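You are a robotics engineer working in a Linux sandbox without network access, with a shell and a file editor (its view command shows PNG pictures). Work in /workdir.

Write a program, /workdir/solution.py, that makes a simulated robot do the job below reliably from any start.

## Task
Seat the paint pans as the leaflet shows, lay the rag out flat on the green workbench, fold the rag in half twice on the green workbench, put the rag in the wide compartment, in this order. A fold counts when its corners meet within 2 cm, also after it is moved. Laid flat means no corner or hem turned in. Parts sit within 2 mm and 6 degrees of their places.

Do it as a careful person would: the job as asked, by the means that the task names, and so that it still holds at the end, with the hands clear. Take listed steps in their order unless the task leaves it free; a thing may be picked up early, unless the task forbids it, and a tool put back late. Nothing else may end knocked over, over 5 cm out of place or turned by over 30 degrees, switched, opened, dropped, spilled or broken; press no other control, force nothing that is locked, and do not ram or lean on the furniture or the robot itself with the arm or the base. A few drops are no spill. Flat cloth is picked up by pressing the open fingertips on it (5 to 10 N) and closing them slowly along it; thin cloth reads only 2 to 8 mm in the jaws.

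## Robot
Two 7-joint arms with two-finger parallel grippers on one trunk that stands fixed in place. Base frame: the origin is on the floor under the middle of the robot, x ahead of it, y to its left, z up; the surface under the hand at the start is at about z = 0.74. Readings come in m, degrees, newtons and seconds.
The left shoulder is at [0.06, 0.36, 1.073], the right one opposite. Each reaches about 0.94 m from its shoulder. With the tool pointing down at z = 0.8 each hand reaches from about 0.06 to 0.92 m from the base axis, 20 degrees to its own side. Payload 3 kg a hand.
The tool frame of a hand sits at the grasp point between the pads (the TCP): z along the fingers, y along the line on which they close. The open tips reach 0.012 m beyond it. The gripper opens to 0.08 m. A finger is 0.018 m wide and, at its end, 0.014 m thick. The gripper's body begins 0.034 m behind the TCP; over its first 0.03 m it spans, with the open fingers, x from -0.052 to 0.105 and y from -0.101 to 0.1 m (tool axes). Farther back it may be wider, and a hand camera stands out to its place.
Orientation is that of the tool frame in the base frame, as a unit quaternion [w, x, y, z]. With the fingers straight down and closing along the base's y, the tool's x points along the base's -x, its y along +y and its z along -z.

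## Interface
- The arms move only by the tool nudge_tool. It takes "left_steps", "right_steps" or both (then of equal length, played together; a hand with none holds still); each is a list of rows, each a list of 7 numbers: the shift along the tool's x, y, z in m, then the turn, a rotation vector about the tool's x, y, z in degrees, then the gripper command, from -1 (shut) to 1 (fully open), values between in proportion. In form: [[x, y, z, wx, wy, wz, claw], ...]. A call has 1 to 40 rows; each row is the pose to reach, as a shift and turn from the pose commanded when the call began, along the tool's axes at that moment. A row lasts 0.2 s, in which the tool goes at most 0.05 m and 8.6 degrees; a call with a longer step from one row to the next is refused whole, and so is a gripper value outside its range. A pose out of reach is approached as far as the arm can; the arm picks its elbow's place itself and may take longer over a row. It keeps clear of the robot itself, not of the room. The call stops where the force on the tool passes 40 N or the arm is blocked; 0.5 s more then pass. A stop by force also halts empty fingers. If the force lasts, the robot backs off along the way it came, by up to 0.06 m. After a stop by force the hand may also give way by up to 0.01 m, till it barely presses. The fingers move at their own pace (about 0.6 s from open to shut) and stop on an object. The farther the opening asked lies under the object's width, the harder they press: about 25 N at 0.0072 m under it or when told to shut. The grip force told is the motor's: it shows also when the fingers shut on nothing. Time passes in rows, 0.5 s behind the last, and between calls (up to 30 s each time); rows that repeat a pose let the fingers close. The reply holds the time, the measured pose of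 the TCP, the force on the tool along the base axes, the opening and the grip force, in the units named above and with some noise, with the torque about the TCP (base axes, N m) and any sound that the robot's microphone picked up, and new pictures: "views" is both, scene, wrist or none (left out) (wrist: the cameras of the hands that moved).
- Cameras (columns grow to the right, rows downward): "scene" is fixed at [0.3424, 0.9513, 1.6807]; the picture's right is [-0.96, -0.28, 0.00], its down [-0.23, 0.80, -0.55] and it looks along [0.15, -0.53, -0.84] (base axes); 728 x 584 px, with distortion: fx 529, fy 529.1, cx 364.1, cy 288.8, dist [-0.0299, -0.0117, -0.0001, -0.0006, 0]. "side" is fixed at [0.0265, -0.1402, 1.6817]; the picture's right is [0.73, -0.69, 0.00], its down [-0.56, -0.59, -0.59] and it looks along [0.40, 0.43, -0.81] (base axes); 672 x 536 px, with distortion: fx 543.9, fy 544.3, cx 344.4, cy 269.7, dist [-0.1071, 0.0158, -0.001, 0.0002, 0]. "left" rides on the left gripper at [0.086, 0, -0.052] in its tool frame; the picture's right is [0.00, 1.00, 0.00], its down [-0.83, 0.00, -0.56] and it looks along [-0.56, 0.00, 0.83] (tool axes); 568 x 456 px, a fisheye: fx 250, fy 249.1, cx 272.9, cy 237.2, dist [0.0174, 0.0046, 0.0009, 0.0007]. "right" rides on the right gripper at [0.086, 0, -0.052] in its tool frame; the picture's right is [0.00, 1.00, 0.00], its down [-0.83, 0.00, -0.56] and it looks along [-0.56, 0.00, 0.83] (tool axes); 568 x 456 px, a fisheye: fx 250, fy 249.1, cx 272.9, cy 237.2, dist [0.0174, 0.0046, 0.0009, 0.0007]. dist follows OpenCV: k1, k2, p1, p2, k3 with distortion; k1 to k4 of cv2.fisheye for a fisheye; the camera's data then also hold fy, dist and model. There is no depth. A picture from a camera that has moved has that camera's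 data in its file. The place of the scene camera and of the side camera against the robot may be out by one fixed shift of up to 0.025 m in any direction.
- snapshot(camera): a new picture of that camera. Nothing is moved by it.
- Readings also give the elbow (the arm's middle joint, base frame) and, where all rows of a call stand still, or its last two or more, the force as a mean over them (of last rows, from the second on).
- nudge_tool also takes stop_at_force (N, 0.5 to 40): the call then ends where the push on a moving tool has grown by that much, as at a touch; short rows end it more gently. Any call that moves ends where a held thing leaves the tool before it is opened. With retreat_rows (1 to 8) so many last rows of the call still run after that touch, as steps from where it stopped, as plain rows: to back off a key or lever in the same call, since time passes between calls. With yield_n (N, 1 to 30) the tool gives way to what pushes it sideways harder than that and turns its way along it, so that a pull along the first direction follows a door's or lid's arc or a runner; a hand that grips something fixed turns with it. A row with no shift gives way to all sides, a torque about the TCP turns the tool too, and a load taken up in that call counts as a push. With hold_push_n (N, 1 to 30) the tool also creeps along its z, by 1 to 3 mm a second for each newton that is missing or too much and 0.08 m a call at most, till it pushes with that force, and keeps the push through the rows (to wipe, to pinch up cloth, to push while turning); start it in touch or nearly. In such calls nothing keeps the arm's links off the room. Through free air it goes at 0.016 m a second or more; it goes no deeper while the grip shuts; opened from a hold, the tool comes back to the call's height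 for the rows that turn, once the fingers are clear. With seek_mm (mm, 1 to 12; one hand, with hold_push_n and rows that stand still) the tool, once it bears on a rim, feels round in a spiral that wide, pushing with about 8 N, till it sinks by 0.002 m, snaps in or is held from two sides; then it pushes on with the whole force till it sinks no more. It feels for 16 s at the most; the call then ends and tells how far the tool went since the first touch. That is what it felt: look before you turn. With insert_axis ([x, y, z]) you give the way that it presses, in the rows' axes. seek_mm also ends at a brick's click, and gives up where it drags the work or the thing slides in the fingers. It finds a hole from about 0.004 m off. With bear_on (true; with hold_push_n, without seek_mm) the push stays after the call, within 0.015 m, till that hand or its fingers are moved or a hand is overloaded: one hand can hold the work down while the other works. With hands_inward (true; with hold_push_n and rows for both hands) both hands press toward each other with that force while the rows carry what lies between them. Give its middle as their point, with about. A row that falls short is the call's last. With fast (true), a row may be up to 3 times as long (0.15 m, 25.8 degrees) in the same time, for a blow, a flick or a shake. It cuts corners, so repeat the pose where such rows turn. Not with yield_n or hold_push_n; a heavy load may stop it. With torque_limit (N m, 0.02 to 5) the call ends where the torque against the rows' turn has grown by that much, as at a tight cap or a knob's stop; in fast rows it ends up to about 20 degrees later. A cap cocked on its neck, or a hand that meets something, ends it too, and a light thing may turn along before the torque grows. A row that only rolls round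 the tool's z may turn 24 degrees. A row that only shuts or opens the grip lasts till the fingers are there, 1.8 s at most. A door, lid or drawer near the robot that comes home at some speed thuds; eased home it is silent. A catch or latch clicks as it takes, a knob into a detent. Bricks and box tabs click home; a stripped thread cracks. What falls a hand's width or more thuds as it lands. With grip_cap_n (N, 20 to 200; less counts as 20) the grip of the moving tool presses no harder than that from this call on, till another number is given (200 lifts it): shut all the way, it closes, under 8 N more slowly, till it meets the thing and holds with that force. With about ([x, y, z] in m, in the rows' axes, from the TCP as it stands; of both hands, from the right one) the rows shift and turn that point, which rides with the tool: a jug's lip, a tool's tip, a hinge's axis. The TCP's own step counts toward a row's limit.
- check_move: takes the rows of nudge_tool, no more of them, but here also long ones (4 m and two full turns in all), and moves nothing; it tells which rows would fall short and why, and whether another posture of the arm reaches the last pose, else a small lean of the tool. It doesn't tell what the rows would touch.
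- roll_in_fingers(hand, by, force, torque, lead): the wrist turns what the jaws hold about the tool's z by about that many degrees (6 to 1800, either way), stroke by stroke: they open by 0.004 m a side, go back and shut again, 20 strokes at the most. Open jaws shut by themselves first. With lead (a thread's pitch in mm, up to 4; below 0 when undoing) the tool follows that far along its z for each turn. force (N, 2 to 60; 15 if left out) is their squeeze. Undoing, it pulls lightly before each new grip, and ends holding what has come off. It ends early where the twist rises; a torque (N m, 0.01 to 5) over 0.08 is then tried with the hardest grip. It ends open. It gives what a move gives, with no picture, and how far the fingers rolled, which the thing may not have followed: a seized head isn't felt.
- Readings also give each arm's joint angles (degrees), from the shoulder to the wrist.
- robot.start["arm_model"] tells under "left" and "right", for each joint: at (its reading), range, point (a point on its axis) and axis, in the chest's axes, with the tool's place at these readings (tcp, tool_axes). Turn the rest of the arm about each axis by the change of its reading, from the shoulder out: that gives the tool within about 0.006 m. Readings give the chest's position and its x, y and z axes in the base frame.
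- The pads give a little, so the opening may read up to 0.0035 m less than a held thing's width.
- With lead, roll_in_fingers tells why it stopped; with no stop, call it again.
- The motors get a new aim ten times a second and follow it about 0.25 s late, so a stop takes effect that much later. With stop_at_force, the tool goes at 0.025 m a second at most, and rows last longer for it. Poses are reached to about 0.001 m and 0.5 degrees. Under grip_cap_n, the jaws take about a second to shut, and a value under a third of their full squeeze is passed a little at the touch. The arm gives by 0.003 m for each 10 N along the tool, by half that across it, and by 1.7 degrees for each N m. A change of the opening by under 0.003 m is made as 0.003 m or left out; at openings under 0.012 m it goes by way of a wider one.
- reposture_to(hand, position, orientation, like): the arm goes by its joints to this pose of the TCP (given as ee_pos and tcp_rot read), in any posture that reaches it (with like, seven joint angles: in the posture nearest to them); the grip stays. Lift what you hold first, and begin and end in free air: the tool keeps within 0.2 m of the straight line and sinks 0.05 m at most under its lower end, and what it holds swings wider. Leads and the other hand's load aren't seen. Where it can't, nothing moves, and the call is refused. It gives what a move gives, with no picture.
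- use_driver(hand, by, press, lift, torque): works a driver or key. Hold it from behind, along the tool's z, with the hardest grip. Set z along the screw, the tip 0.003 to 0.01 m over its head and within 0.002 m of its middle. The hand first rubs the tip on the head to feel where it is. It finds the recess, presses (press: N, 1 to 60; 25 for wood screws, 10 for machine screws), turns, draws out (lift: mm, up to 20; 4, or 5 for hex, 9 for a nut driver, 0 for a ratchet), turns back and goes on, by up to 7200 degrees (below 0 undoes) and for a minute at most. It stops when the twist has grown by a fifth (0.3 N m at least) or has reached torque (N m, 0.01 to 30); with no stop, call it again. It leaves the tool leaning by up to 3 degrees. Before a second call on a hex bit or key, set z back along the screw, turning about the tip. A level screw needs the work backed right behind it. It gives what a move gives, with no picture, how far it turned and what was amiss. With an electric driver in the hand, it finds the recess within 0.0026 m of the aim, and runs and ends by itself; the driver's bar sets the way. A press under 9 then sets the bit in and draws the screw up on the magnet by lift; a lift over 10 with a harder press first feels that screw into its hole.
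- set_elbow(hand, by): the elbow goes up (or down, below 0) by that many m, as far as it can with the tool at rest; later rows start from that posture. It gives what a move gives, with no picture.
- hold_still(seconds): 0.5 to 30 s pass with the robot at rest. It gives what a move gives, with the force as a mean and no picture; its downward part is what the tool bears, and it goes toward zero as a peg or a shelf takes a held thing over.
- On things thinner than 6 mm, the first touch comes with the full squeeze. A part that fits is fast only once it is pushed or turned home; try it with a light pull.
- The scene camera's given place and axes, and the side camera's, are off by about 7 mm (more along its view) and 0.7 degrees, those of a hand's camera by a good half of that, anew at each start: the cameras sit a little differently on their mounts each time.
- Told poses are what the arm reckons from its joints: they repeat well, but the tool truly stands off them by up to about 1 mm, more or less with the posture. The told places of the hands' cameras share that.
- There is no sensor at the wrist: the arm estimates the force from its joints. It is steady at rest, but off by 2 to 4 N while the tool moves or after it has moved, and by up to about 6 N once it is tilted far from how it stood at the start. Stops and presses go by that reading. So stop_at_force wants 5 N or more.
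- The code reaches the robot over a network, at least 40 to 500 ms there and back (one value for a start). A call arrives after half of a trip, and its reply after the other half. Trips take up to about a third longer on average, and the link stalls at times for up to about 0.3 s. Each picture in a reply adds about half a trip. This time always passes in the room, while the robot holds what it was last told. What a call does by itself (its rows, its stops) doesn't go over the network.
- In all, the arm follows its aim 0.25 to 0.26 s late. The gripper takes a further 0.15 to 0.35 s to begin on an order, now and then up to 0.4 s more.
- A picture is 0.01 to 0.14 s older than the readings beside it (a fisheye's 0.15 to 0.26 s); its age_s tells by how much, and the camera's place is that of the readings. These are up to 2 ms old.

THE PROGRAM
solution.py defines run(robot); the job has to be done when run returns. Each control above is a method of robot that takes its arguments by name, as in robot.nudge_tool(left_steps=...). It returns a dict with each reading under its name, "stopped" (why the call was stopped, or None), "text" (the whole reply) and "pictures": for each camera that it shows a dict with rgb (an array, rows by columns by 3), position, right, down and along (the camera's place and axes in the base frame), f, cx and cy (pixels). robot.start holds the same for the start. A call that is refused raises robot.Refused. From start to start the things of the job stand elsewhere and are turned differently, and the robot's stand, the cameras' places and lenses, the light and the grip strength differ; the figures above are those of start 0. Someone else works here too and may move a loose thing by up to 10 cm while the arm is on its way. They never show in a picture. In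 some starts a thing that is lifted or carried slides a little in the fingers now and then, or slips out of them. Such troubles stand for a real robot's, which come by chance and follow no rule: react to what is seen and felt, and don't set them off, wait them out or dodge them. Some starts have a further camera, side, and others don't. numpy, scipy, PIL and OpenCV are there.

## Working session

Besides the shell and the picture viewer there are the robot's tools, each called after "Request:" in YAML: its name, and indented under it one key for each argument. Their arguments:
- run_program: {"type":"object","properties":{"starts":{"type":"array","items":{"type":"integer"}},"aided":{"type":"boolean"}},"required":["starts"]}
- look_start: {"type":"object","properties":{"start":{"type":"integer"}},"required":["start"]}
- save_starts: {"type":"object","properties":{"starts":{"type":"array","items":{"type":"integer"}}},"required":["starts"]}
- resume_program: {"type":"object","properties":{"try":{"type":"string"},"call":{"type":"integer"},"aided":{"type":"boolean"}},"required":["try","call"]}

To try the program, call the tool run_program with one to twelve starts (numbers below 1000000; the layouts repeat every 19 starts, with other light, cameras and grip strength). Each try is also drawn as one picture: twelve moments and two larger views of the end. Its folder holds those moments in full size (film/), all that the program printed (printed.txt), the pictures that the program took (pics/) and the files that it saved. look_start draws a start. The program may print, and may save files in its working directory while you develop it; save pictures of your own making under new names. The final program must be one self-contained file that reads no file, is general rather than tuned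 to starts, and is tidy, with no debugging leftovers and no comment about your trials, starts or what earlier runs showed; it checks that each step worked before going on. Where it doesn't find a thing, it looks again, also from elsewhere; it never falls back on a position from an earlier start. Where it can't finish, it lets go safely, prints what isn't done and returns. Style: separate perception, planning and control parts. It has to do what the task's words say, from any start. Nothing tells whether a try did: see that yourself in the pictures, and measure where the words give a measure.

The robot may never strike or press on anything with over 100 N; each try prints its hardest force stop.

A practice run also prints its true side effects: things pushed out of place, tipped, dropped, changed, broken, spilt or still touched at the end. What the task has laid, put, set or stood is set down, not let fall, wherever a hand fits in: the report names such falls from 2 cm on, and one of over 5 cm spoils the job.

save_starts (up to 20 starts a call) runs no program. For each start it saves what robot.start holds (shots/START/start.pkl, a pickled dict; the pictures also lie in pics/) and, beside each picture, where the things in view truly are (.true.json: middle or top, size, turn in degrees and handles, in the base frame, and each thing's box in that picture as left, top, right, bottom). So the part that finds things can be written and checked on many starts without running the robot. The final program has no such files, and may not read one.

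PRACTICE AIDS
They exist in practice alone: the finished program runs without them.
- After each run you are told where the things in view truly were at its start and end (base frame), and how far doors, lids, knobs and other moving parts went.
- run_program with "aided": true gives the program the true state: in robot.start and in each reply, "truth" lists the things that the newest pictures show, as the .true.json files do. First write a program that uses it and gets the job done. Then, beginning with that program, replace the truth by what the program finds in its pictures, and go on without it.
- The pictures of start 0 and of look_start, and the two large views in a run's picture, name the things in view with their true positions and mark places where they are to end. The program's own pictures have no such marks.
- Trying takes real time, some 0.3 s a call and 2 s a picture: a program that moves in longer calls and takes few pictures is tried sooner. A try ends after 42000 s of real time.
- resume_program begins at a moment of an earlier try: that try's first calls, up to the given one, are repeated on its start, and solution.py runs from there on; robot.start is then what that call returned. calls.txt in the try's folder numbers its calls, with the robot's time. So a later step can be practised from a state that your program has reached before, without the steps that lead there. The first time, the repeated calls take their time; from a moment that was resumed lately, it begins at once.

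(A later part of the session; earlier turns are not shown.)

```bash
cd /workdir && cat src/e_rag.py src/f_tips.py src/k_arms.py
```

```text
# ======================================================================================
# Perception: the bench and the rag
# ======================================================================================

@dataclass(frozen=True)
class Area:
    """A level rectangle, between two corners in a frame."""
    frame: Frame
    low: np.ndarray
    high: np.ndarray

    @property
    def z(self):
        return float(self.frame.origin[2])

    def place(self, x, y):
        return self.frame.to_base([x, y, 0.0])

    def edge(self, x):
        """A frame on the right-hand edge, with y pointing inward."""
        return self.frame.moved([x, self.low[1], 0.0])

    def holds(self, points, margin=0.0):
        local = self.frame.to_local(points)[..., :2]
        return ((local > self.low + margin) & (local < self.high - margin)).all(-1)


def disc(radius):
    return cv2.getStructuringElement(cv2.MORPH_ELLIPSE, (2 * radius + 1,) * 2)


def hues(image):
    return image / (image.sum(-1, keepdims=True) + 10)


def warmth(image):
    """Below zero for the green bench, above zero for cream cloth and wood."""
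    return hues(image) @ np.float32([2, -1, -1])


def paleness(image):
    """Higher for cream cloth than for wood, also across its stripes."""
    return cv2.morphologyEx(cv2.GaussianBlur(2.5 * hues(image)[..., 2], (0, 0), 1.0), cv2.MORPH_CLOSE, disc(8))


def largest_patch(mask):
    labels, count = ndimage.label(mask)
    return labels == 1 + np.bincount(labels.ravel(), minlength=2)[1:].argmax() if count else mask


def find_bench(view, board):
    """The free part of the bench's top beside the paint board, or None."""
    frame = board.moved([0.0, BOARD[0][1], BENCH_LEVEL])
    grid = Grid(frame.to_base([0.0, -0.3, 0.0]), 0.55, frame.origin[2], 0.003)
    points = grid.points()
    local = frame.to_local(points)
    image = view.colours(points)
    seen = view.shows(points) & (local[..., 1] < 0)
    hue = cv2.GaussianBlur(hues(image), (0, 0), 1.0)
    beside = hue[seen & (abs(local[..., :2] - [0.0, -0.2]) < 0.17).all(-1)]
    if not len(beside):
        return None
    greenness = beside[:, 1] - beside[:, 0]
    top = np.median(beside[greenness >= np.percentile(greenness, 60)], axis=0)
    green = (seen & (np.linalg.norm(hue - top, axis=-1) < 0.04)).astype(np.uint8)
    green = largest_patch(cv2.morphologyEx(green, cv2.MORPH_OPEN, disc(3)) > 0)
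    if green.sum() * grid.step ** 2 < 0.1:
        return None
    return Area(frame, np.percentile(local[green, :2], 0.3, axis=0), np.array([local[green, 0].max(), 0.0]))


def cover(view, point, hue):
    """What share of the ground round a point has this hue."""
    image = view.colours(Grid(point, 0.04, point[2], 0.002).points())
    return float((np.linalg.norm(cv2.GaussianBlur(hues(image), (0, 0), 1.0) - hue, axis=-1) < 0.02).mean())


@dataclass(frozen=True)
class Corner:
    """A point of the rag's outline, with the directions in which its two sides leave it.

    Its trust, from 0 to 1, tells how much it looks like a true corner that lies open.
    """
    point: np.ndarray
    sides: np.ndarray
    trust: float

    @property
    def inward(self):
        return unit(self.sides.sum(0))

    @property
    def angle(self):
        return float(np.degrees(np.arccos(np.clip(self.sides[0] @ self.sides[1], -1, 1))))


class Cloth:
    """The rag as one picture from above shows it, laid onto a level just over the area that it lies on."""

    STEP = 0.001

    def __init__(self, view, area, layers=1, tone=warmth):
        self.view, self.area = view, area
        self.grid = Grid(view.camera.origin, 0.4, area.z + layers * LOOSE_LAYER, self.STEP)
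        points = self.grid.points()
        image = view.colours(points)
        local = view.camera.to_local(points)
        seen = view.shows(points) & (local[..., 1] < 0.3 * local[..., 2]) & area.holds(points, 0.004)
        tones, shade = cv2.GaussianBlur(tone(image), (0, 0), 1.0), image[..., 0]
        ground = seen & (tones <= np.percentile(tones[seen], 35))
        lift = tones - np.median(tones[ground])
        mask = (seen & ((lift > 0.115) | (lift > 0.05) & (shade > 1.6 * np.median(shade[ground])))).astype(np.uint8)
        mask = largest_patch(cv2.morphologyEx(mask, cv2.MORPH_OPEN, disc(2)) > 0).astype(np.uint8)
        self.mask = self._sharpened(mask, shade, seen)
        self.hues = hues(image)
        self.stripes = self.mask & (self.hues[..., 0] - self.hues[..., 1] > 0.085)
        self.size = float(self.mask.sum()) * self.STEP ** 2
        self.cut_off = bool((cv2.dilate(self.mask.astype(np.uint8), disc(3)).astype(bool) & ~seen).any())
        outlines = cv2.findContours(self.mask.astype(np.uint8), cv2.RETR_EXTERNAL, cv2.CHAIN_APPROX_NONE)[0]
        self.outline = self._resampled(max(outlines, key=len)[:, 0, ::-1]) if self.size > 0.002 else None

    @property
    def middle(self):
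        return self.grid.place(ndimage.center_of_mass(self.mask))[:2]

    @property
    def hue(self):
        return np.median(self.hues[self.mask], axis=0)

    @staticmethod
    def _sharpened(mask, shade, seen):
        """Mends the notches of paint stains, and puts the edge midway between cloth and bench."""
        def local_mean(weights, spread):
            weights = weights.astype(np.float32)
            return cv2.GaussianBlur(shade * weights, (0, 0), spread) / (cv2.GaussianBlur(weights, (0, 0), spread) + 1e-6)

        hull = cv2.morphologyEx(mask, cv2.MORPH_CLOSE, disc(18))
        core, near = cv2.erode(mask, disc(3)) > 0, cv2.dilate(hull, disc(3)) > 0
        cloth, bench = local_mean(core, 12), local_mean(seen & ~near, 12)
        mask = core | (near & seen & (shade > bench + 0.42 * (cloth - bench)))
        return ndimage.binary_fill_holes(largest_patch(cv2.morphologyEx(mask.astype(np.uint8), cv2.MORPH_OPEN, disc(1)) > 0))

    def _resampled(self, cells):
        """The outline as points a step apart."""
        points = ndimage.gaussian_filter1d(self.grid.place(cells)[:, :2], 1.5, axis=0, mode="wrap")
        way = np.concatenate([[0.0], np.cumsum(np.linalg.norm(np.diff(points, axis=0), axis=1))])
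        return np.transpose([np.interp(np.arange(0, way[-1], self.STEP), way, values) for values in points.T])

    def corners(self):
        """The places where the outline juts out."""
        ahead, behind = (np.roll(self.outline, shift, axis=0) - self.outline for shift in (-28, 28))
        sharpness = (ahead * behind).sum(1) / np.linalg.norm(ahead, axis=1) / np.linalg.norm(behind, axis=1)
        juts = self.grid.read(self.mask, self.outline + (ahead + behind) / 4) > 0.5
        sharpness = np.where(juts, sharpness, -1.0)
        peaks = (sharpness == ndimage.maximum_filter1d(sharpness, 41, mode="wrap")) & (sharpness > -0.75)
        return [self._corner(index) for index in np.flatnonzero(peaks)]

    def _corner(self, index):
        middles, sides, bends = [], [], []
        for way in (1, -1):
            run = self.outline.take(index + way * np.arange(5, 46), axis=0, mode="wrap")
            _, spreads, axes = np.linalg.svd(run - run.mean(0))
            middles.append(run.mean(0))
            sides.append(axes[0] * np.sign(axes[0] @ (run[-1] - run[0])))
            bends.append(spreads[1] / np.sqrt(len(run)))
        point = self.outline[index]
        tip = crossing(*zip(middles, sides))
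        blunt = length(tip - point)
        corner = Corner(tip if blunt < 0.006 else point, np.array(sides), 0.0)
        square = np.exp(-(max(0.0, corner.angle - 92, 0.5 * (84 - corner.angle)) / 16) ** 2)
        crisp = np.exp(-(max(bends) / 0.003) ** 2 - (max(0.0, blunt - 0.003) / 0.008) ** 2)
        stripe = max(self._stripe_along(corner.point, a, b) for a, b in (sides, sides[::-1]))
        return replace(corner, trust=float(square * crisp * (0.35 + 0.65 * stripe)))

    def _stripe_along(self, point, side, other):
        """How fully a stripe runs beside this side of a corner, as it does along a hem."""
        across = unit(other - (other @ side) * side)
        spots = (point + np.linspace(0.012, 0.045, 12)[:, None, None] * side
                 + np.linspace(0.006, 0.05, 45)[:, None] * across)
        red = self.grid.read(self.stripes, spots) > 0.5
        return float((red[:, 8:32].any(1) & ~red[:, :4].any(1)).mean())

    def box(self):
        """The corners of the least rectangle round the rag."""
        return cv2.boxPoints(cv2.minAreaRect((self.outline * 1000).astype(np.float32))).astype(float) / 1000

    def quad(self):
        """Where the four sides of the outline would meet, in turn, judged by their stretches near each corner."""
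        box, points = self.box(), []
        for k, corner in enumerate(box):
            lines = []
            for neighbour in (box[k - 1], box[(k + 1) % 4]):
                along = unit(neighbour - corner)
                local = (self.outline - corner) @ np.transpose([along, square_to(along)])
                run = local[(local[:, 0] > 0.024) & (local[:, 0] < 0.075) & (abs(local[:, 1]) < 0.024)]
                slope, offset = np.polyfit(*run.T, 1) if len(run) > 20 else (0.0, 0.0)
                lines.append((corner + offset * square_to(along), along + slope * square_to(along)))
            points.append(crossing(*lines))
        return np.array(points)

    def tip_height(self, corner, other_view):
        """How high the tip at this corner stands, which is where a picture from elsewhere agrees best on it."""
        eye = self.view.camera.origin
        ray = at_height(self.outline[(self.outline @ (corner - self.middle)).argmax()], self.grid.z) - eye

        def likeness(height):
            spot = eye + ray * (self.area.z + height - eye[2]) / ray[2]
            patch = Grid(spot, 0.008, spot[2], self.STEP).points()
            return np.corrcoef([view.colours(patch)[..., 0].ravel() for view in (self.view, other_view)])[0, 1]

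        return float(max(np.arange(-0.004, 0.035, 0.001), key=likeness))

    def frame(self, near_yaw):
        """A frame on the ground in the middle of the rag, along its sides."""
        box = self.box()
        return Frame.level(at_height(box.mean(0), self.area.z), wrapped(heading(box[1] - box[0]), near_yaw, 90))

    def corner_frame(self, angle):
        """A frame on the corner that points this way, with x along the diagonal into the rag."""
        quad = self.quad()
        before, corner, after = np.roll(quad, 1 - (quad @ toward(angle)).argmax(), axis=0)[:3]
        return Frame.level(at_height(corner, self.area.z + LOOSE_LAYER), heading(unit(before - corner) + unit(after - corner)))

    def reach(self, frame):
        """How far the cloth extends from a frame on it along its y, across a band."""
        places = np.meshgrid(np.linspace(-0.035, 0.035, 25), np.arange(0.0, RAG_SIDE, self.STEP), [0.0])
        covered = self.grid.read(self.mask, frame.to_base(np.stack(places, -1)[:, :, 0]))
        return float(np.median(covered.sum(0)) - 0.5) * self.STEP

    def gaps(self, points):
        """How far points lie from the outline."""
        return np.linalg.norm(np.asarray(points)[:, None] - self.outline, axis=-1).min(1)


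class Tips:
    """The corner of the folded rag where its tips meet, as a close picture shows it on the ground.

    The corner's frame has its x along the diagonal, into the rag. Seen aslant from outside, a raised
    tip seems to lie farther in, so that its height adds to the gap.
    """

    STEP = 0.0005

    def __init__(self, view, corner):
        spots = Grid([0.025, 0.0], np.array([0.045, 0.03]), 0.0, self.STEP).points()
        image = view.colours(corner.to_base(spots))
        smooth = cv2.GaussianBlur(image, (0, 0), 1.0)
        inner = spots[..., 0] > 0.045
        tint = np.linalg.norm(hues(smooth) - np.median(hues(smooth)[inner], axis=0), axis=-1)
        cloth = ((tint < 0.03) & (smooth[..., 0] > 0.5 * np.median(smooth[inner, 0]))).astype(np.uint8)
        cloth = cv2.morphologyEx(cv2.morphologyEx(cloth, cv2.MORPH_OPEN, disc(2)), cv2.MORPH_CLOSE, disc(8))
        cloth = np.logical_or.accumulate(largest_patch(cloth > 0) | inner)
        marks = cv2.morphologyEx((cloth & (tint > 0.025)).astype(np.uint8), cv2.MORPH_OPEN, disc(1))
        edges = self._edges(np.log(image.sum(-1) + 20), cloth & (cv2.dilate(marks, disc(4)) == 0), inner)
        edges[~cloth] = -1.0
        edges[cloth.argmax(0), np.arange(cloth.shape[1])] = 1.0
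        # The top layer ends at the innermost line of edges, so depth is favoured as far as a tip may lie.
        depth = np.cumsum(cloth, axis=0) * self.STEP
        gains = edges + 0.4 * np.sqrt(np.minimum(depth / 0.03, 1.0)) - 20 * np.maximum(0.0, depth - 0.035)
        self.outline, self.border = (spots[rows, np.arange(len(rows)), :2] for rows in (cloth.argmax(0), self._best_line(gains)))

    @property
    def points(self):
        """The top layer's tip, and those of the layers that jut out from under it."""
        lines = [(self.border, 0)] + [(self.outline, angle) for angle in (-22, 0, 22)]
        return np.array([line[(line @ toward(angle)).argmin()] for line, angle in lines])

    @property
    def gap(self):
        return float(np.linalg.norm(self.points[:, None] - self.points, axis=-1).max())

    @staticmethod
    def _edges(level, plain, inner):
        """From 0 to 1, how surely a thin edge runs through each cell of plain cloth."""
        weights = plain.astype(np.float32)
        coarse = cv2.GaussianBlur(level * weights, (0, 0), 2.0) / (cv2.GaussianBlur(weights, (0, 0), 2.0) + 1e-6)
        fine = cv2.GaussianBlur(weights * (level - coarse), (0, 0), 0.7)
        strokes = [cv2.line(np.zeros((13, 13), np.float32), (0, 6 - rise), (12, 6 + rise), 1 / 13) for rise in (-6, -3, 0, 3, 6)]
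        strength = np.max([abs(cv2.filter2D(fine, -1, stroke)) for stroke in strokes], axis=0)
        least = max(0.008, 4 * np.median(strength[inner & plain]))
        return np.minimum(1.0, 1.3 * strength / np.maximum(least, ndimage.maximum_filter1d(strength, 9, axis=0))) ** 2

    @staticmethod
    def _best_line(gains):
        """The row in each column of the unbroken line across the raster that gains most."""
        steps, totals, moves = np.arange(-3, 4), gains[:, 0], []
        for column in gains.T[1:]:
            options = np.array([np.roll(totals, -step) - 0.3 * max(0, abs(step) - 1) for step in steps])
            totals = options.max(0) + column
            moves.append(steps[options.argmax(0)])
        rows = [totals.argmax()]
        for move in moves[::-1]:
            rows.append((rows[-1] + move[rows[-1]]) % len(gains))
        return rows[::-1]


# ======================================================================================
# Control: the arms
# ======================================================================================

class Arms:
    """Moves the hands through poses and keeps the latest readings."""

    ROW_SHIFT, ROW_TURN, CALL_ROWS, CALL_TURN = 0.045, 8.0, 40, 150.0

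    def __init__(self, robot):
        self.robot = robot
        self.reading = robot.start
        self.yaws = {"left": 0.0, "right": 0.0}
        self.openings = {hand: min(self.width(hand), MAX_OPENING) for hand in self.yaws}
        self.mounts = {hand: Mount() for hand in self.yaws}
        chest = Frame(np.array(robot.start["chest position"]), np.array(robot.start["chest axes"]).T)
        self.shoulders = {hand: chest.to_base(robot.start["arm_model"][hand]["point"][0]) for hand in self.yaws}

    def pose(self, hand):
        w, x, y, z = self.reading[hand + "_tcp_rot"]
        frame = Frame(np.array(self.reading[hand + "_ee_pos"], float), Rotation.from_quat([x, y, z, w]).as_matrix())
        return Pose.of(frame, self.yaws[hand])

    def width(self, hand):
        return self.reading[hand + "_gripper_width"]

    def look(self, hand):
        return View(self.robot.snapshot(camera=hand)["pictures"][hand], self.mounts[hand])

    def is_at(self, hand, pose, distance=0.006, angle=3.0):
        now = self.pose(hand)
        return length(now.position - pose.position) < distance and self._angle(now, pose) < angle

    def go(self, hand, *path, **options):
        return self.follow({hand: path}, **options)

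    def follow(self, paths, step=ROW_SHIFT, rest=0, **options):
        """Takes each hand along its poses, all in step, then rests for so many rows.

        Gives False if the robot stopped on the way or fell short of it.
        """
        hands = list(paths)
        stations = list(zip(*paths.values()))
        stations += stations[-1:] * rest
        while stations:
            starts = [self.pose(hand) for hand in hands]
            rows = self._rows(starts, stations, step)
            turns = [max(map(self._angle, starts, row)) for row in rows[:self.CALL_ROWS]]
            count = next((k for k, turn in enumerate(turns) if turn > self.CALL_TURN), len(turns))
            steps = {hand + "_steps": [self._encode(hand, start, row[k]) for row in rows[:count]]
                     for k, (hand, start) in enumerate(zip(hands, starts))}
            self.reading = self.robot.nudge_tool(**steps, **options)
            for hand, start, end in zip(hands, starts, rows[count - 1]):
                self.yaws[hand] = (start.yaw + end.yaw) / 2
                self.yaws[hand] = self.pose(hand).yaw
            short = any(length(self.pose(hand).position - end.position) > 0.03 for hand, end in zip(hands, rows[count - 1]))
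            if self.reading["stopped"] or short:
                return False
            stations = rows[count:]
        return True

    def grip(self, hands, opening, rows=2, **options):
        """Sets the opening while the hands stand still."""
        return self.follow({hand: [self.pose(hand).opened(opening)] * rows for hand in hands}, **options)

    def slide(self, hand, position, **options):
        """Shifts a hand without turning it, which is the most exact way to move it."""
        return self.go(hand, replace(self.pose(hand), position=position), **options)

    def is_wound(self, hand):
        """Whether the shoulder or the forearm has twisted far round."""
        joints = self.reading[hand + "_joint angles"]
        return abs(joints[2]) > 85 or abs(joints[4]) > 110

    def unwind(self, hand, pose):
        """Goes by the joints to a pose in free air, with the elbow up and the arm untwisted."""
        now = self.pose(hand)
        self.go(hand, now.shifted(at_height(0.3 * (pose.position - now.position), 0.0)).at(pose.position[2]))
        mirror = 1 if hand == "left" else -1
        azimuth = heading(pose.position - self.shoulders[hand])
        x, y, z, w = map(float, Rotation.from_matrix(pose.frame.axes).as_quat())
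        like = [-mirror * azimuth, 5.0, 0.0, 140.0, 0.0, 35.0, float(mirror * (pose.yaw - azimuth))]
        try:
            self.reading = self.robot.reposture_to(hand=hand, position=[*map(float, pose.position)],
                                                   orientation=[w, x, y, z], like=like)
        except self.robot.Refused:
            return
        self.yaws[hand] = pose.yaw

    def _rows(self, starts, stations, step):
        rows = []
        for ends in stations:
            count = max(max(length(b.position - a.position) / step, self._sweep(a, b) / self.ROW_TURN)
                        for a, b in zip(starts, ends))
            count = max(1, int(np.ceil(count - 1e-6)))
            rows += [[a.blend(b, k / count) for a, b in zip(starts, ends)] for k in range(1, count + 1)]
            starts = ends
        return rows

    def _encode(self, hand, start, pose):
        if pose.opening is not None:
            self.openings[hand] = float(np.clip(pose.opening, 0.0, MAX_OPENING))
        change = start.frame.inverse().carrying(pose.frame)
        turn = Rotation.from_matrix(change.axes).as_rotvec(degrees=True)
        return [*map(float, change.origin), *map(float, turn), 2 * self.openings[hand] / MAX_OPENING - 1]

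    @staticmethod
    def _sweep(a, b):
        """No less than the angle through which a hand turns on its way between two poses."""
        leaning = np.radians(max(length(a.lean), length(b.lean)))
        bend, twist = length(np.subtract(b.lean, a.lean)), abs(b.yaw - a.yaw)
        return float(np.sqrt(bend ** 2 + twist ** 2 + bend * twist * leaning))

    @staticmethod
    def _angle(a, b):
        return float(np.degrees(Rotation.from_matrix(a.frame.axes.T @ b.frame.axes).magnitude()))
```

```bash
cd /workdir && cat src/h_plan_rag.py; cat runs/070_start79/log.txt | cut -c1-200 | head -120
```

```text
# ======================================================================================
# Planning: the rag
# ======================================================================================

# Ways of laying hanging cloth down. Each station: advance, height of the TCP over the bench, lean.
# They set out shallowly, so that the lower end is drawn along and does not tuck under.
HEM_LAY = ((-0.235, 0.32, 27), (-0.225, 0.295, 27), (-0.125, 0.26, 18), (-0.025, 0.16, 9), (0.105, 0.05, 0), (0.115, 0.02, 0))
LONG_LAY = ((-0.235, 0.385, 29), (-0.225, 0.36, 29), (-0.105, 0.265, 18), (-0.015, 0.17, 9), (0.105, 0.05, 0), (0.115, 0.02, 0))
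# The way of fingers that press a corner down: inset, height.
TAMPING = ((0.036, 0.05), (0.036, 0.012), (0.015, 0.001))
SETBACK = 0.022
CORNER_SLACK, CURL_SLACK = 0.008, 0.0075


def overhead(point, height, yaw=0.0):
    """The pose whose camera looks straight down on a point, with the fingers out of the way."""
    pose = Pose(np.zeros(3), yaw, 16 * toward(yaw), MAX_OPENING)
    return pose.shifted(point + UP * height - pose.frame.to_base(CAMERA_PLACE))


def easiest_yaw(hand, offset):
    """The yaw in the middle of the wrist's range, for a hand at this offset from its shoulder."""
    return heading(offset) - 45 * SIDES[hand]


def within_reach(hand, shoulder, pose, period=360.0):
    """The pose with its yaw in the wrist's range, or None if the arm can't take it."""
    offset = (pose.position - shoulder)[:2]
    easiest = easiest_yaw(hand, offset)
    yaw = wrapped(pose.yaw, easiest, period)
    return replace(pose, yaw=yaw) if abs(yaw - easiest) < 148 and 0.365 < length(offset) < 0.8 else None


def hands_apart(poses):
    """The gap between the bodies of the two grippers."""
    left, right = poses.values()
    return min(float(Block(a.frame, (-0.052, -0.101, -0.1), (0.105, 0.101, -0.034)).distance(
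        b.frame.to_base(hand_points(MAX_OPENING))).min()) for a, b in ((left, right), (right, left)))


@dataclass(frozen=True)
class Hold:
    """Both hands facing each other across a middle. At angle 0 the left one is on the +y side.

    The splay leans them apart; the lean tips both along the direction of the angle.
    """
    middle: np.ndarray
    angle: float
    half: float
    splay: float = 0.0
    lean: float = 0.0

    @staticmethod
    def of(poses):
        left, right = poses["left"], poses["right"]
        line = (left.position - right.position)[:2]
        return Hold((left.position + right.position) / 2, wrapped(heading(line) - 90), length(line) / 2, float(left.lean @ unit(line)))

    def poses(self, opening=None):
        forward = toward(self.angle)
        across = square_to(forward)
        return {hand: Pose(self.middle + at_height(side * self.half * across, 0.0), self.angle - 90 * side,
                           self.lean * forward + side * self.splay * across, opening)
                for hand, side in (("left", 1), ("right", -1))}

    def at(self, z):
        return replace(self, middle=at_height(self.middle, z))

    def swung_to(self, other):
        """The holds on the way to another one, close enough to keep the hands' distance."""
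        count = 1 + int(abs(other.angle - self.angle) / 12)
        return [replace(other, middle=self.middle + (other.middle - self.middle) * share,
                        angle=self.angle + (other.angle - self.angle) * share) for share in np.arange(1, count + 1) / count]

    def laying(self, stations, way, bench):
        """The holds that lay the cloth from here, forward if way is 1 and backward if it is -1."""
        return [replace(self, middle=at_height(self.middle[:2] + way * advance * toward(self.angle), bench + height),
                        lean=way * lean) for advance, height, lean in stations]


def paths_of(holds, opening=None):
    return {hand: [hold.poses(opening)[hand] for hold in holds] for hand in ("left", "right")}


@dataclass(frozen=True)
class Pinch:
    """Where one hand or both take the rag, and on which side of them its free edge lies."""
    poses: dict
    outward: np.ndarray
    score: float
    is_hem: bool = False


def hem_pose(corner, other, z):
    """The pose that takes a corner closing across the side that leads toward the other one."""
    along = max(corner.sides, key=lambda side: side @ (other.point - corner.point))
    inward = square_to(along) * np.sign(square_to(along) @ corner.inward)
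    setback = max(SETBACK, 0.005 + 0.048 / np.tan(np.radians(np.clip(corner.angle, 45, 89))))
    return Pose(at_height(corner.point + setback * along + 0.029 * inward, z), heading(along), opening=0.043), inward


def end_pose(cloth, corner, along, z):
    """The pose nearest to a jutting end that has both fingers on the cloth, closing across a line."""
    across = square_to(along)
    pads = np.array([a * along + b * across for a in (-0.012, 0.0, 0.012) for b in (-0.028, -0.018, 0.018, 0.028)])
    steps = sorted(product(np.arange(0.022, 0.09, 0.003), np.arange(-0.045, 0.046, 0.003)), key=length)
    spots = corner.point + np.array(steps) @ np.array([along, across])
    on_cloth = cloth.grid.read(cloth.mask, spots[:, None] + pads).min(1) > 0.5
    return Pose(at_height(spots[on_cloth.argmax()], z), heading(along), opening=0.046) if on_cloth.any() else None


def is_under_forearm(poses, shoulders):
    """Whether the left hand stands where the right arm has to pass low over it."""
    if len(poses) < 2:
        return False
    arm = unit((poses["right"].position - shoulders["right"])[:2])
    offset = (poses["left"].position - poses["right"].position)[:2]
    return offset @ arm < -0.06 and offset @ square_to(arm) < 0.175


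def paired(left, right, shoulders):
    """The two poses fitted to the arms, leaning apart if they must, or None."""
    line = (left.position - right.position)[:2]
    if line[1] < 0.08 and length(line) < 0.215:
        return None
    for splay in (0.0, 12.0):
        poses = {hand: within_reach(hand, shoulders[hand], replace(pose, lean=side * splay * unit(line)))
                 for hand, pose, side in (("left", left, 1), ("right", right, -1))}
        if None not in poses.values() and hands_apart(poses) > 0.015:
            return poses
    return None


def hem_pinch(left, right, shoulders, z):
    """The way to take two corners as the ends of one hem, or None."""
    span, angle = length(left.point - right.point), wrapped(heading(left.point - right.point) - 90)
    if not 0.17 < span < RAG_SIDE + 0.03 or abs(angle) > 100:
        return None
    (left_pose, left_in), (right_pose, right_in) = hem_pose(left, right, z), hem_pose(right, left, z)
    poses = paired(left_pose, right_pose, shoulders)
    if poses is None:
        return None
    askew = np.array([wrapped(left_pose.yaw - angle + 90), wrapped(right_pose.yaw - angle - 90)])
    fit = np.exp(-(askew @ askew) / 55 ** 2 - (max(0.0, RAG_SIDE - 0.012 - span) / 0.11) ** 2 - (angle / 300) ** 2)
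    fit *= 1.0 if left_in @ right_in > 0 else 0.3
    return Pinch(poses, -unit(left_in + right_in), float(fit * np.sqrt((left.trust + 0.06) * (right.trust + 0.06))), True)


def stretch_pinch(cloth, left, right, shoulders, z):
    """The way to take any two ends of the rag and stretch it between them, or None."""
    line, span = unit(left.point - right.point), length(left.point - right.point)
    angle = wrapped(heading(line) - 90)
    if span < 0.14 or abs(angle) > 100 or left.inward @ line > -0.2 or right.inward @ line < 0.2:
        return None
    ends = end_pose(cloth, left, unit(left.inward - 2 * line), z), end_pose(cloth, right, unit(right.inward + 2 * line), z)
    poses = None if None in ends else paired(*ends, shoulders)
    if poses is None:
        return None
    aside = (cloth.outline - left.point) @ square_to(line)
    outward = square_to(line) * (1 if aside.max() < -aside.min() else -1)
    is_long_fold = span > RAG_SIDE + 0.03 and min(aside.max(), -aside.min()) < 0.06
    worth = min(span, RAG_SIDE) / RAG_SIDE * ((left.trust + 0.15) * (right.trust + 0.15)) ** 0.25
    return Pinch(poses, outward, float(0.25 * worth * np.exp(-(angle / 200) ** 2) * (0.3 if is_long_fold else 1.0)))


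def lone_pinches(pose, outward, shoulders, score):
    """The ways in which one hand can take this pose."""
    reached = {hand: pose and within_reach(hand, shoulder, pose, period=180) for hand, shoulder in shoulders.items()}
    return [Pinch({hand: pose}, outward, score) for hand, pose in reached.items() if pose]


def inner_pose(cloth, corner, z):
    """The pose well inside a corner, where the fingers take only the top layer, or None if it is off the cloth."""
    spot = corner.point + 0.075 * corner.inward
    is_inside = cloth.grid.read(cloth.mask, spot[None])[0] > 0.5 and cloth.gaps([spot])[0] > 0.025
    return Pose(at_height(spot, z), heading(corner.inward) + 90, opening=0.043) if is_inside else None


class Progress:
    """What the work of opening the rag has come to so far."""

    def __init__(self):
        self.drawn = np.zeros(2)
        self.sizes = []
        self.missed = []

    def stalled(self, cloth):
        """How many lays in a row have set out from a rag about as open as this."""
        return sum(1 for _ in takewhile(lambda size: abs(size - cloth.size) < 0.06 * RAG_SIDE ** 2, reversed(self.sizes)))

    def note_lay(self, cloth, pinch, drawn):
        self.sizes = self.sizes + [cloth.size] if len(pinch.poses) == 2 else []
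        self.drawn, self.missed = drawn, []


def plan_opening(cloth, progress, shoulders, obstacles, z):
    """The pinch most likely to open the rag further: by a hem if one shows, else by two ends.

    Of like hems the one is preferred that hung free the last time, since that lands clean.
    Places where the fingers have just missed the cloth are shunned. A rag that stays doubled
    is lifted by its top layer alone, so that the others fall away.
    """
    stalled = progress.stalled(cloth)

    def merit(pinch):
        value = pinch.score * (1 - min(0.85, 0.15 + 0.22 * stalled) * (pinch.outward @ progress.drawn))
        for hand, pose in pinch.poses.items():
            reach = length((pose.position - shoulders[hand])[:2])
            value *= np.exp(-(max(0.0, reach - 0.75, 0.44 - reach) / 0.06) ** 2)
            value *= 0.35 ** sum(length(pose.position - place) < 0.02 for place in progress.missed)
        return value * (0.4 if is_under_forearm(pinch.poses, shoulders) else 1.0)

    def has_room(pinch):
        return all(cloth.area.holds(pose.position, 0.03) and clearance(pose, obstacles) > 0.005 for pose in pinch.poses.values())

    corners, pinches = cloth.corners(), []
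    for corner in corners:
        pinches += lone_pinches(end_pose(cloth, corner, corner.inward, z), -corner.inward, shoulders, 0.01 * (1 + corner.trust))
        if stalled >= 3 and cloth.size < 0.75 * RAG_SIDE ** 2:
            pinches += lone_pinches(inner_pose(cloth, corner, z), -corner.inward, shoulders, 3 * (0.3 + corner.trust))
    for left, right in permutations(corners, 2):
        pinches += [hem_pinch(left, right, shoulders, z), stretch_pinch(cloth, left, right, shoulders, z)]
    return max(filter(has_room, filter(None, pinches)), key=merit, default=None)


def plan_lone_lay(hand, pinch, shoulder, home):
    """The poses that draw the rag out aslant over its home from one hand, free edge first."""
    forward, taken = toward(home.yaw - 40), pinch.poses[hand]
    side = 1 if pinch.outward @ toward(taken.yaw + 90) > 0 else -1
    yaw = wrapped(heading(forward) - 90 * side, easiest_yaw(hand, home.origin - shoulder))
    return [Pose(home.origin + at_height(advance * forward, height), yaw, lean * forward) for advance, height, lean in LONG_LAY], forward


def side_lengths(corners):
    return np.linalg.norm(np.roll(corners, 1, axis=0) - corners, axis=1)


def skew(corners):
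    """By how much the diagonals differ."""
    return float(np.ptp(np.linalg.norm(corners[:2] - corners[2:], axis=1)))


def is_open(cloth):
    """Whether the rag lies in one layer, though its corners and hems may stand up or be turned in."""
    box = cloth.box()
    return cloth.size > 0.94 * RAG_SIDE ** 2 and abs(side_lengths(box) - RAG_SIDE).max() < 0.014 and cloth.gaps(box).max() < 0.034


def is_whole(cloth):
    """Whether the rag has its whole size and straight sides."""
    quad = cloth.quad()
    hems = np.concatenate([quad + share * (np.roll(quad, 1, axis=0) - quad) for share in np.linspace(0.1, 0.9, 40)])
    return (cloth.size > 0.97 * RAG_SIDE ** 2 and side_lengths(quad).min() > RAG_SIDE - 0.016 and skew(quad) < 0.015
            and cloth.gaps(hems).max() < 0.012)


def is_flat(cloth):
    """Whether the rag is whole and has sharp corners, so that nothing is turned in."""
    return is_whole(cloth) and cloth.gaps(cloth.quad()).max() < CORNER_SLACK


def turned_corners(cloth):
    """Of a rag that lies open but for its corners: where those belong that are turned in."""
    if not is_open(cloth) or cloth.size < 0.96 * RAG_SIDE ** 2:
        return []
    box = cloth.box()
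    return list(box[(cloth.gaps(box) > CORNER_SLACK + 0.007) | (cloth.gaps(cloth.quad()) >= CORNER_SLACK)])


def curled_corners(cloth, other_view):
    """The corners whose tips stand up."""
    return [corner for corner in cloth.box() if cloth.tip_height(corner, other_view) > CURL_SLACK]


def plan_tamp(corner, inward, shoulders, z):
    """The hand that best reaches a corner, and the poses in which its shut fingers come over it from inside."""
    hand = min(shoulders, key=lambda hand: abs(length(corner - shoulders[hand][:2]) - 0.6))
    yaw = wrapped(heading(inward), -20.0 * SIDES[hand], 90)
    return hand, [Pose(at_height(corner + inset * inward, z + rise), yaw, opening=0.0) for inset, rise in TAMPING]
[11] tray [497.06 431.16 760.62] 0.14 [-5.19 -4.69  3.19 -0.03  0.03  0.05]
[15] UNWIND left [-15.9, -5.5, 6.8, 152.0, 1.2, 33.7, -10.1]
[19] survey () [0, 1, 2, 3, 4, 5, 6, 7, 8, 9]
[21] pick purple [278 675 767] yaw 11 lean [-0. -0.] w46 d True room 5.0 [-0.79 -0.33 -0.39] tilt 0 t 51.0
[32]   lower True [[0.4, -0.5, -0.1], [-0.0, 0.1, -0.1]] n 4 held-true (array([-0.92,  0.18, -1.29]), [0.028, 0.046, 0.014], None)
[36]   seated purple True [ 0.14  0.95 -0.6 ] tilt 1.3 box [-0.25  0.02 -0.05]
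[38] pick pink [262 408 765] yaw 1 lean [25.  0.] w46 d False room 4.7 [-0.55  0.29  0.99] tilt 19 t 83.8
[49] pick pink [512 640 772] yaw -90 lean [0. 0.] w46 d True room 5.0 [-0.19  0.86 -0.63] tilt 0 t 105.5
[60]   lower False [[0.5, 0.1, -0.4], [-0.0, 0.7, 1.5]] n 4 held-true (array([-0.4 ,  2.04, -0.63]), [0.028, 0.046, 0.014], None)
[68]    SEEK ['the left tool went since the first touch: [-0.0006, 0.0043, -0.0036]']
[69]   lower True [[0.3, 0.5, 1.8], [0.2, -0.1, -1.3]] n 5 held-true (array([-0.88,  1.74, -0.13]), [0.028, 0.046, 0.014], None)
[73]   seated pink True [ 0.04  0.82 -0.3 ] tilt 3.0 box [ 2.23  4.92 -0.05]
[75] pick red [359 466 767] yaw 0 lean [10.  0.] w46 d True room 3.0 [-0.87  0.25 -0.37] tilt 0 t 164.3
[86]   lower True [[-0.3, 0.4, 0.6], [0.4, -0.2, 0.1]] n 4 held-true (array([-0.44,  0.26, -0.87]), [0.028, 0.046, 0.014], None)
[90]   seated red True [ 0.38  0.33 -0.69] tilt 1.3 box [ 2.36  5.05 -0.3 ]
[92] pick orange [262 532 765] yaw 46 lean [ 9. 25.] w28 d False room 4.4 [-1.15 -0.76 -0.1 ] tilt 11 t 197.5
[103] pick orange [520 644 772] yaw -1 lean [-0.  0.] w46 d True room 5.0 [-1.16 -0.02 -0.68] tilt 0 t 222.2
[113]   lower False [[0.2, -0.2, -0.3], [-0.0, 0.3, 2.0]] n 3 held-true (array([-0.03, -0.01, -0.68]), [0.028, 0.046, 0.014], None)
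[120]   lower True [[0.3, -0.2, -0.3], [-0.6, 0.2, -0.2]] n 4 held-true (array([-1.11,  0.58, -2.18]), [0.028, 0.046, 0.014], None)
[124]   seated orange True [ 0.29  1.   -0.38] tilt 1.6 box [ 2.11  5.22 -0.09]
[126] pick yellow [357 630 767] yaw 1 lean [-0. -0.] w46 d True room 5.0 [-1.25 -0.26 -0.17] tilt 0 t 263.4
[137]   lower True [[0.1, -0.3, -0.0], [0.0, 0.0, 0.5]] n 4 held-true (array([-0.15,  0.61, -0.27]), [0.028, 0.046, 0.014], None)
[141]   seated yellow True [ 0.89 -0.14 -0.48] tilt 2.6 box [ 2.19  5.01 -0.15]
[143] pick black [370 747 767] yaw -93 lean [0. 0.] w28 d False room 5.0 [ 0.16  0.98 -0.32] tilt 0 t 294.1
[154] pick black [518 645 772] yaw -1 lean [-0.  0.] w46 d True room 5.0 [-0.63 -0.18 -0.8 ] tilt 0 t 315.1
[163]   lower True [[-0.1, -0.2, 0.5], [0.1, 0.0, -0.6]] n 2 held-true (array([-0.68,  0.5 , -1.39]), [0.028, 0.046, 0.014], None)
[167]   seated black True [ 0.43  0.   -0.68] tilt 0.4 box [1.92 5.51 0.04]
[169] pick brown [282 593 767] yaw -57 lean [-5.  8.] w46 d True room 4.5 [-0.74  0.67 -0.51] tilt 0 t 343.4
[178]   lower True [[0.1, -0.1, 0.2], [-0.1, 0.4, -0.4]] n 2 held-true (array([-0.96,  0.67, -0.91]), [0.028, 0.046, 0.014], None)
[182]   seated brown True [-0.29  1.   -0.27] tilt 1.3 box [2.14 5.53 0.03]
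[184] pick green [296 466 768] yaw -1 lean [10. -0.] w46 d True room 5.0 [-0.71  0.14  0.1 ] tilt 0 t 371.7
[195]   lower True [[-0.3, 0.3, 0.3], [-0.0, -0.4, 0.8]] n 4 held-true (array([-0.74,  0.45, -2.01]), [0.028, 0.046, 0.014], None)
[199]   seated green True [ 0.08  0.56 -0.27] tilt 0.9 box [2.17 5.5  0.03]
[201] pick teal [345 535 767] yaw 19 lean [-0. -0.] w46 d True room 5.0 [-1.25 -0.37 -0.21] tilt 0 t 404.2
[210]   lower True [[0.1, -0.2, 0.8], [-0.3, 0.2, 0.1]] n 2 held-true (array([-0.42,  0.88, -1.21]), [0.028, 0.046, 0.014], None)
[214]   seated teal True [ 0.59  0.46 -0.4 ] tilt 0.8 box [2.51 5.7  0.1 ]
[218] pick blue [329 475 767] yaw 3 lean [10.  1.] w46 d True room 4.6 [-0.8   0.58 -0.44] tilt 0 t 437.3
[229]   lower True [[-0.7, -0.2, 0.9], [-0.0, 0.2, 0.4]] n 4 held-true (array([-0.57,  0.09, -2.24]), [0.028, 0.046, 0.014], None)
[233]   seated blue True [ 0.56  0.4  -0.52] tilt 1.1 box [ 2.39  5.66 -0.13]
[235]   seated purple False None box [ 2.37  5.42 -0.12]
[237]   seated black False None box [ 2.3   5.55 -0.15]
[237]   seated brown False [ 0.46  0.95 -0.68] tilt 0.3 box [ 2.3   5.55 -0.15]
[237]   seated green False [2.54 0.88 2.06] tilt 1.1 box [ 2.3   5.55 -0.15]
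[237]   seated blue False None box [ 2.3   5.55 -0.15]
[237] == PANS t 472
[239] bench [ 234 -195  740]
[243] look 0 L1 size 0.20 [216  76 202  94]  open 0.2 0.808 ears  t 485
[243]   plan stretch 0.11 out [-1.   0.2]
[248]   pinch True l [420 145 759] y-96 w7.8 r [392 -21 759] y72 w3.0  c1@37 c3@37
[260] look 1 L1 size 0.58 [276 267 300 276]  open 0.57 0.769 ears  t 540
[260]   plan hem 0.87 out [ 0.8 -0.6]
[265]   pinch False l [630  59 759] y-128 w2.5 r [ 477 -140  759] y55 w0.0  c0@38 c3@39
[271] look 2 L1 size 0.58 [279 259 299 271]  open 0.58 0.771 ears  t 573
[271]   plan hem 0.77 out [0.4 0.9]
[276]   pinch False l [428 164 759] y-9 w2.5 r [629  52 759] y142 w0.0  c1@34 c0@37
[282] look 3 L1 size 0.60 [274 259 302 276]  open 0.6 0.771 ears  t 603
[282]   plan hem 0.57 out [0.4 0.9]
[287]   pinch False l [431 164 759] y-1 w2.5 r [631  53 759] y137 w0.0  c1@36 c0@38
[293] look 4 L1 size 0.60 [311 274 291 201]  open 0.6 0.77 ears  t 632
[293]   plan hem 0.22 out [-1.   0.2]
[298]   pinch False l [438 166 759] y-98 w0.0 r [430 -62 759] y76 w4.8  c1@35 c2@81
[303] look 5 L1 size 0.62 [272 268 296 271]  open 0.62 0.773 ears  t 657
[303]   plan hem 0.18 out [-1.  -0.2]
[308]   pinch True l [435 170 759] y-97 w2.5 r [ 442 -112  759] y123 w4.1  c1@36 c3@57
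[319] look 6 L1 size 0.50 [270 257 286 272]  open 0.5 0.772 ears  t 709
[319]   plan hem 0.82 out [0.6 0.8]
[324]   pinch True l [447 144 759] y-24 w4.8 r [622   0 759] y132 w1.4  c1@32 c0@37
[325]   LOST [3.9, 0.0]
[325]   LAY BY ONE ['left']
[326]   LOST [3.9, 0.0]
[335] look 7 L1 size 0.46 [172 262 207 419]  open 0.46 0.776 ears  t 764
[335]   plan stretch 0.21 out [0.7 0.7]
[340]   pinch False l [460 120 759] y-42 w0.0 r [ 667 -101  759] y139 w2.1  c3@40 c1@45
[345] look 8 L1 size 0.46 [196 336 205 426]  open 0.46 0.775 ears  t 794
[345]   plan stretch 0.19 out [0.8 0.7]
[350]   pinch True l [459 121 759] y-48 w2.3 r [ 652 -104  759] y128 w2.5  c3@40 c1@51
[362] look 9 L1 size 0.45 [311 273 302 270] cut open 0.45 0.774 ears  t 845
[362]   plan stretch 0.13 out [-0.7  0.7]
[367]   pinch True l [706 128 759] y-126 w2.3 r [570 -27 759] y31 w3.5  c3@79 c0@25
[379] look 10 L1 size 0.46 [298 300 309 269]  open 0.46 0.777 ears  t 901
[379]   plan inner 0.90 out [ 1.  -0.1]
[383]   pinch True l [644 -64 759] y-93 w10.3  c1@74
[383]   LAY BY ONE ['left']
[391] look 11 L1 size 0.36 [ 77 349 115 312]  open 0.36 0.776 ears  t 943
[391]   plan stretch 0.14 out [0.9 0.5]
[396]   pinch True l [526 138 759] y-73 w2.1 r [678 -72 759] y121 w4.1  c3@109 c1@30
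[406] look 12 L1 size 0.51 [217 184 294 215]  open 0.51 0.765 ears  t 991
[406]   plan hem 1.03 out [-1.   0.2]
[411]   pinch False l [653 153 759] y-107 w4.6 r [ 582 -105  759] y79 w0.0  c3@36 c0@36
[416] look 13 L1 size 0.51 [265 182 310 207]  open 0.51 0.764 ears  t 1022
[416]   plan hem 0.57 out [1.  0.1]
[421]   pinch True l [701 129 759] y-89 w2.5 r [ 719 -146  759] y96 w3.5  c3@93 c1@35
[430] look 14 L1 size 0.50 [341 164 316 198]  open 0.49 0.77 ears  t 1066
[430]   plan hem 0.44 out [-1.   0.1]
[435]   pinch True l [596 109 759] y-81 w2.5 r [591 -73 759] y70 w2.3  c2@36 c0@37
[445] look 15 L1 size 0.40 [235 325 252 317]  open 0.41 0.779 ears  t 1114
[445]   plan hem 0.50 out [-1.  -0.2]
[450]   pinch False l [453 151 759] y-61 w9.4 r [ 483 -126  759] y89 w0.0  c2@38 c0@20
[455] look 16 L1 size 0.40 [233 320 246 315]  open 0.41 0.778 ears  t 1143
[455]   plan hem 1.03 out [-1.  0.]
[460]   pinch False l [466 147 759] y-92 w0.0 r [ 485 -123  759] y91 w2.5  c2@35 c0@21
[465] look 17 L1 size 0.40 [214 318 228 315]  open 0.41 0.777 ears  t 1172
[465]   plan hem 0.53 out [ 0.4 -0.9]
[470]   pinch True l [621  68 759] y-140 w3.2 r [ 467 -114  759] y2 w7.4  c3@16 c0@28
[480] look 18 L1 size 0.73 [272 345 321 284]  open 0.73 0.765 ears  t 1222
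[480]   plan hem 0.97 out [-1.   0.1]
[485]   pinch False l [528 157 759] y-95 w5.1 r [549 -94 759] y89 w0.0  c2@35 c1@35
[490] look 19 L1 size 0.74 [281 397 365 276]  open 0.74 0.765 ears  t 1251
[490]   plan hem 0.86 out [0.1 1. ]
[495]   pinch False l [744 128 759] y-184 w2.5 r [515 153 759] y-3 w0.0  c3@25 c2@36
[501] look 20 L1 size 0.76 [282 288 281 281]  open 0.77 0.772 ears  t 1286
[501]   plan hem 0.89 out [0. 1.]
[506]   pinch False l [748 137 759] y-186 w0.0 r [514 156 759] y2 w0.0  c3@25 c2@35
[511] look 21 L1 size 0.77 [286 288 280 282]  open 0.77 0.772 ears  t 1319
[511]   plan hem 1.00 out [-1.  0.]
[516]   pinch False l [519 180 759] y-91 w2.5 r [532 -84 759] y90 w0.0  c2@34 c1@36
[521] look 22 L1 size 0.82 [310 268 293 272]  open 0.81 0.775 ears  t 1346
[521]   plan hem 1.00 out [-1.   0.1]
[526]   pinch False l [510 180 759] y-94 w3.5 r [508 -84 759] y84 w0.0  c2@35 c1@35
[531] UNWIND right [8.2, -33.7, -0.1, 159.0, 0.0, 54.8, -21.9]
```

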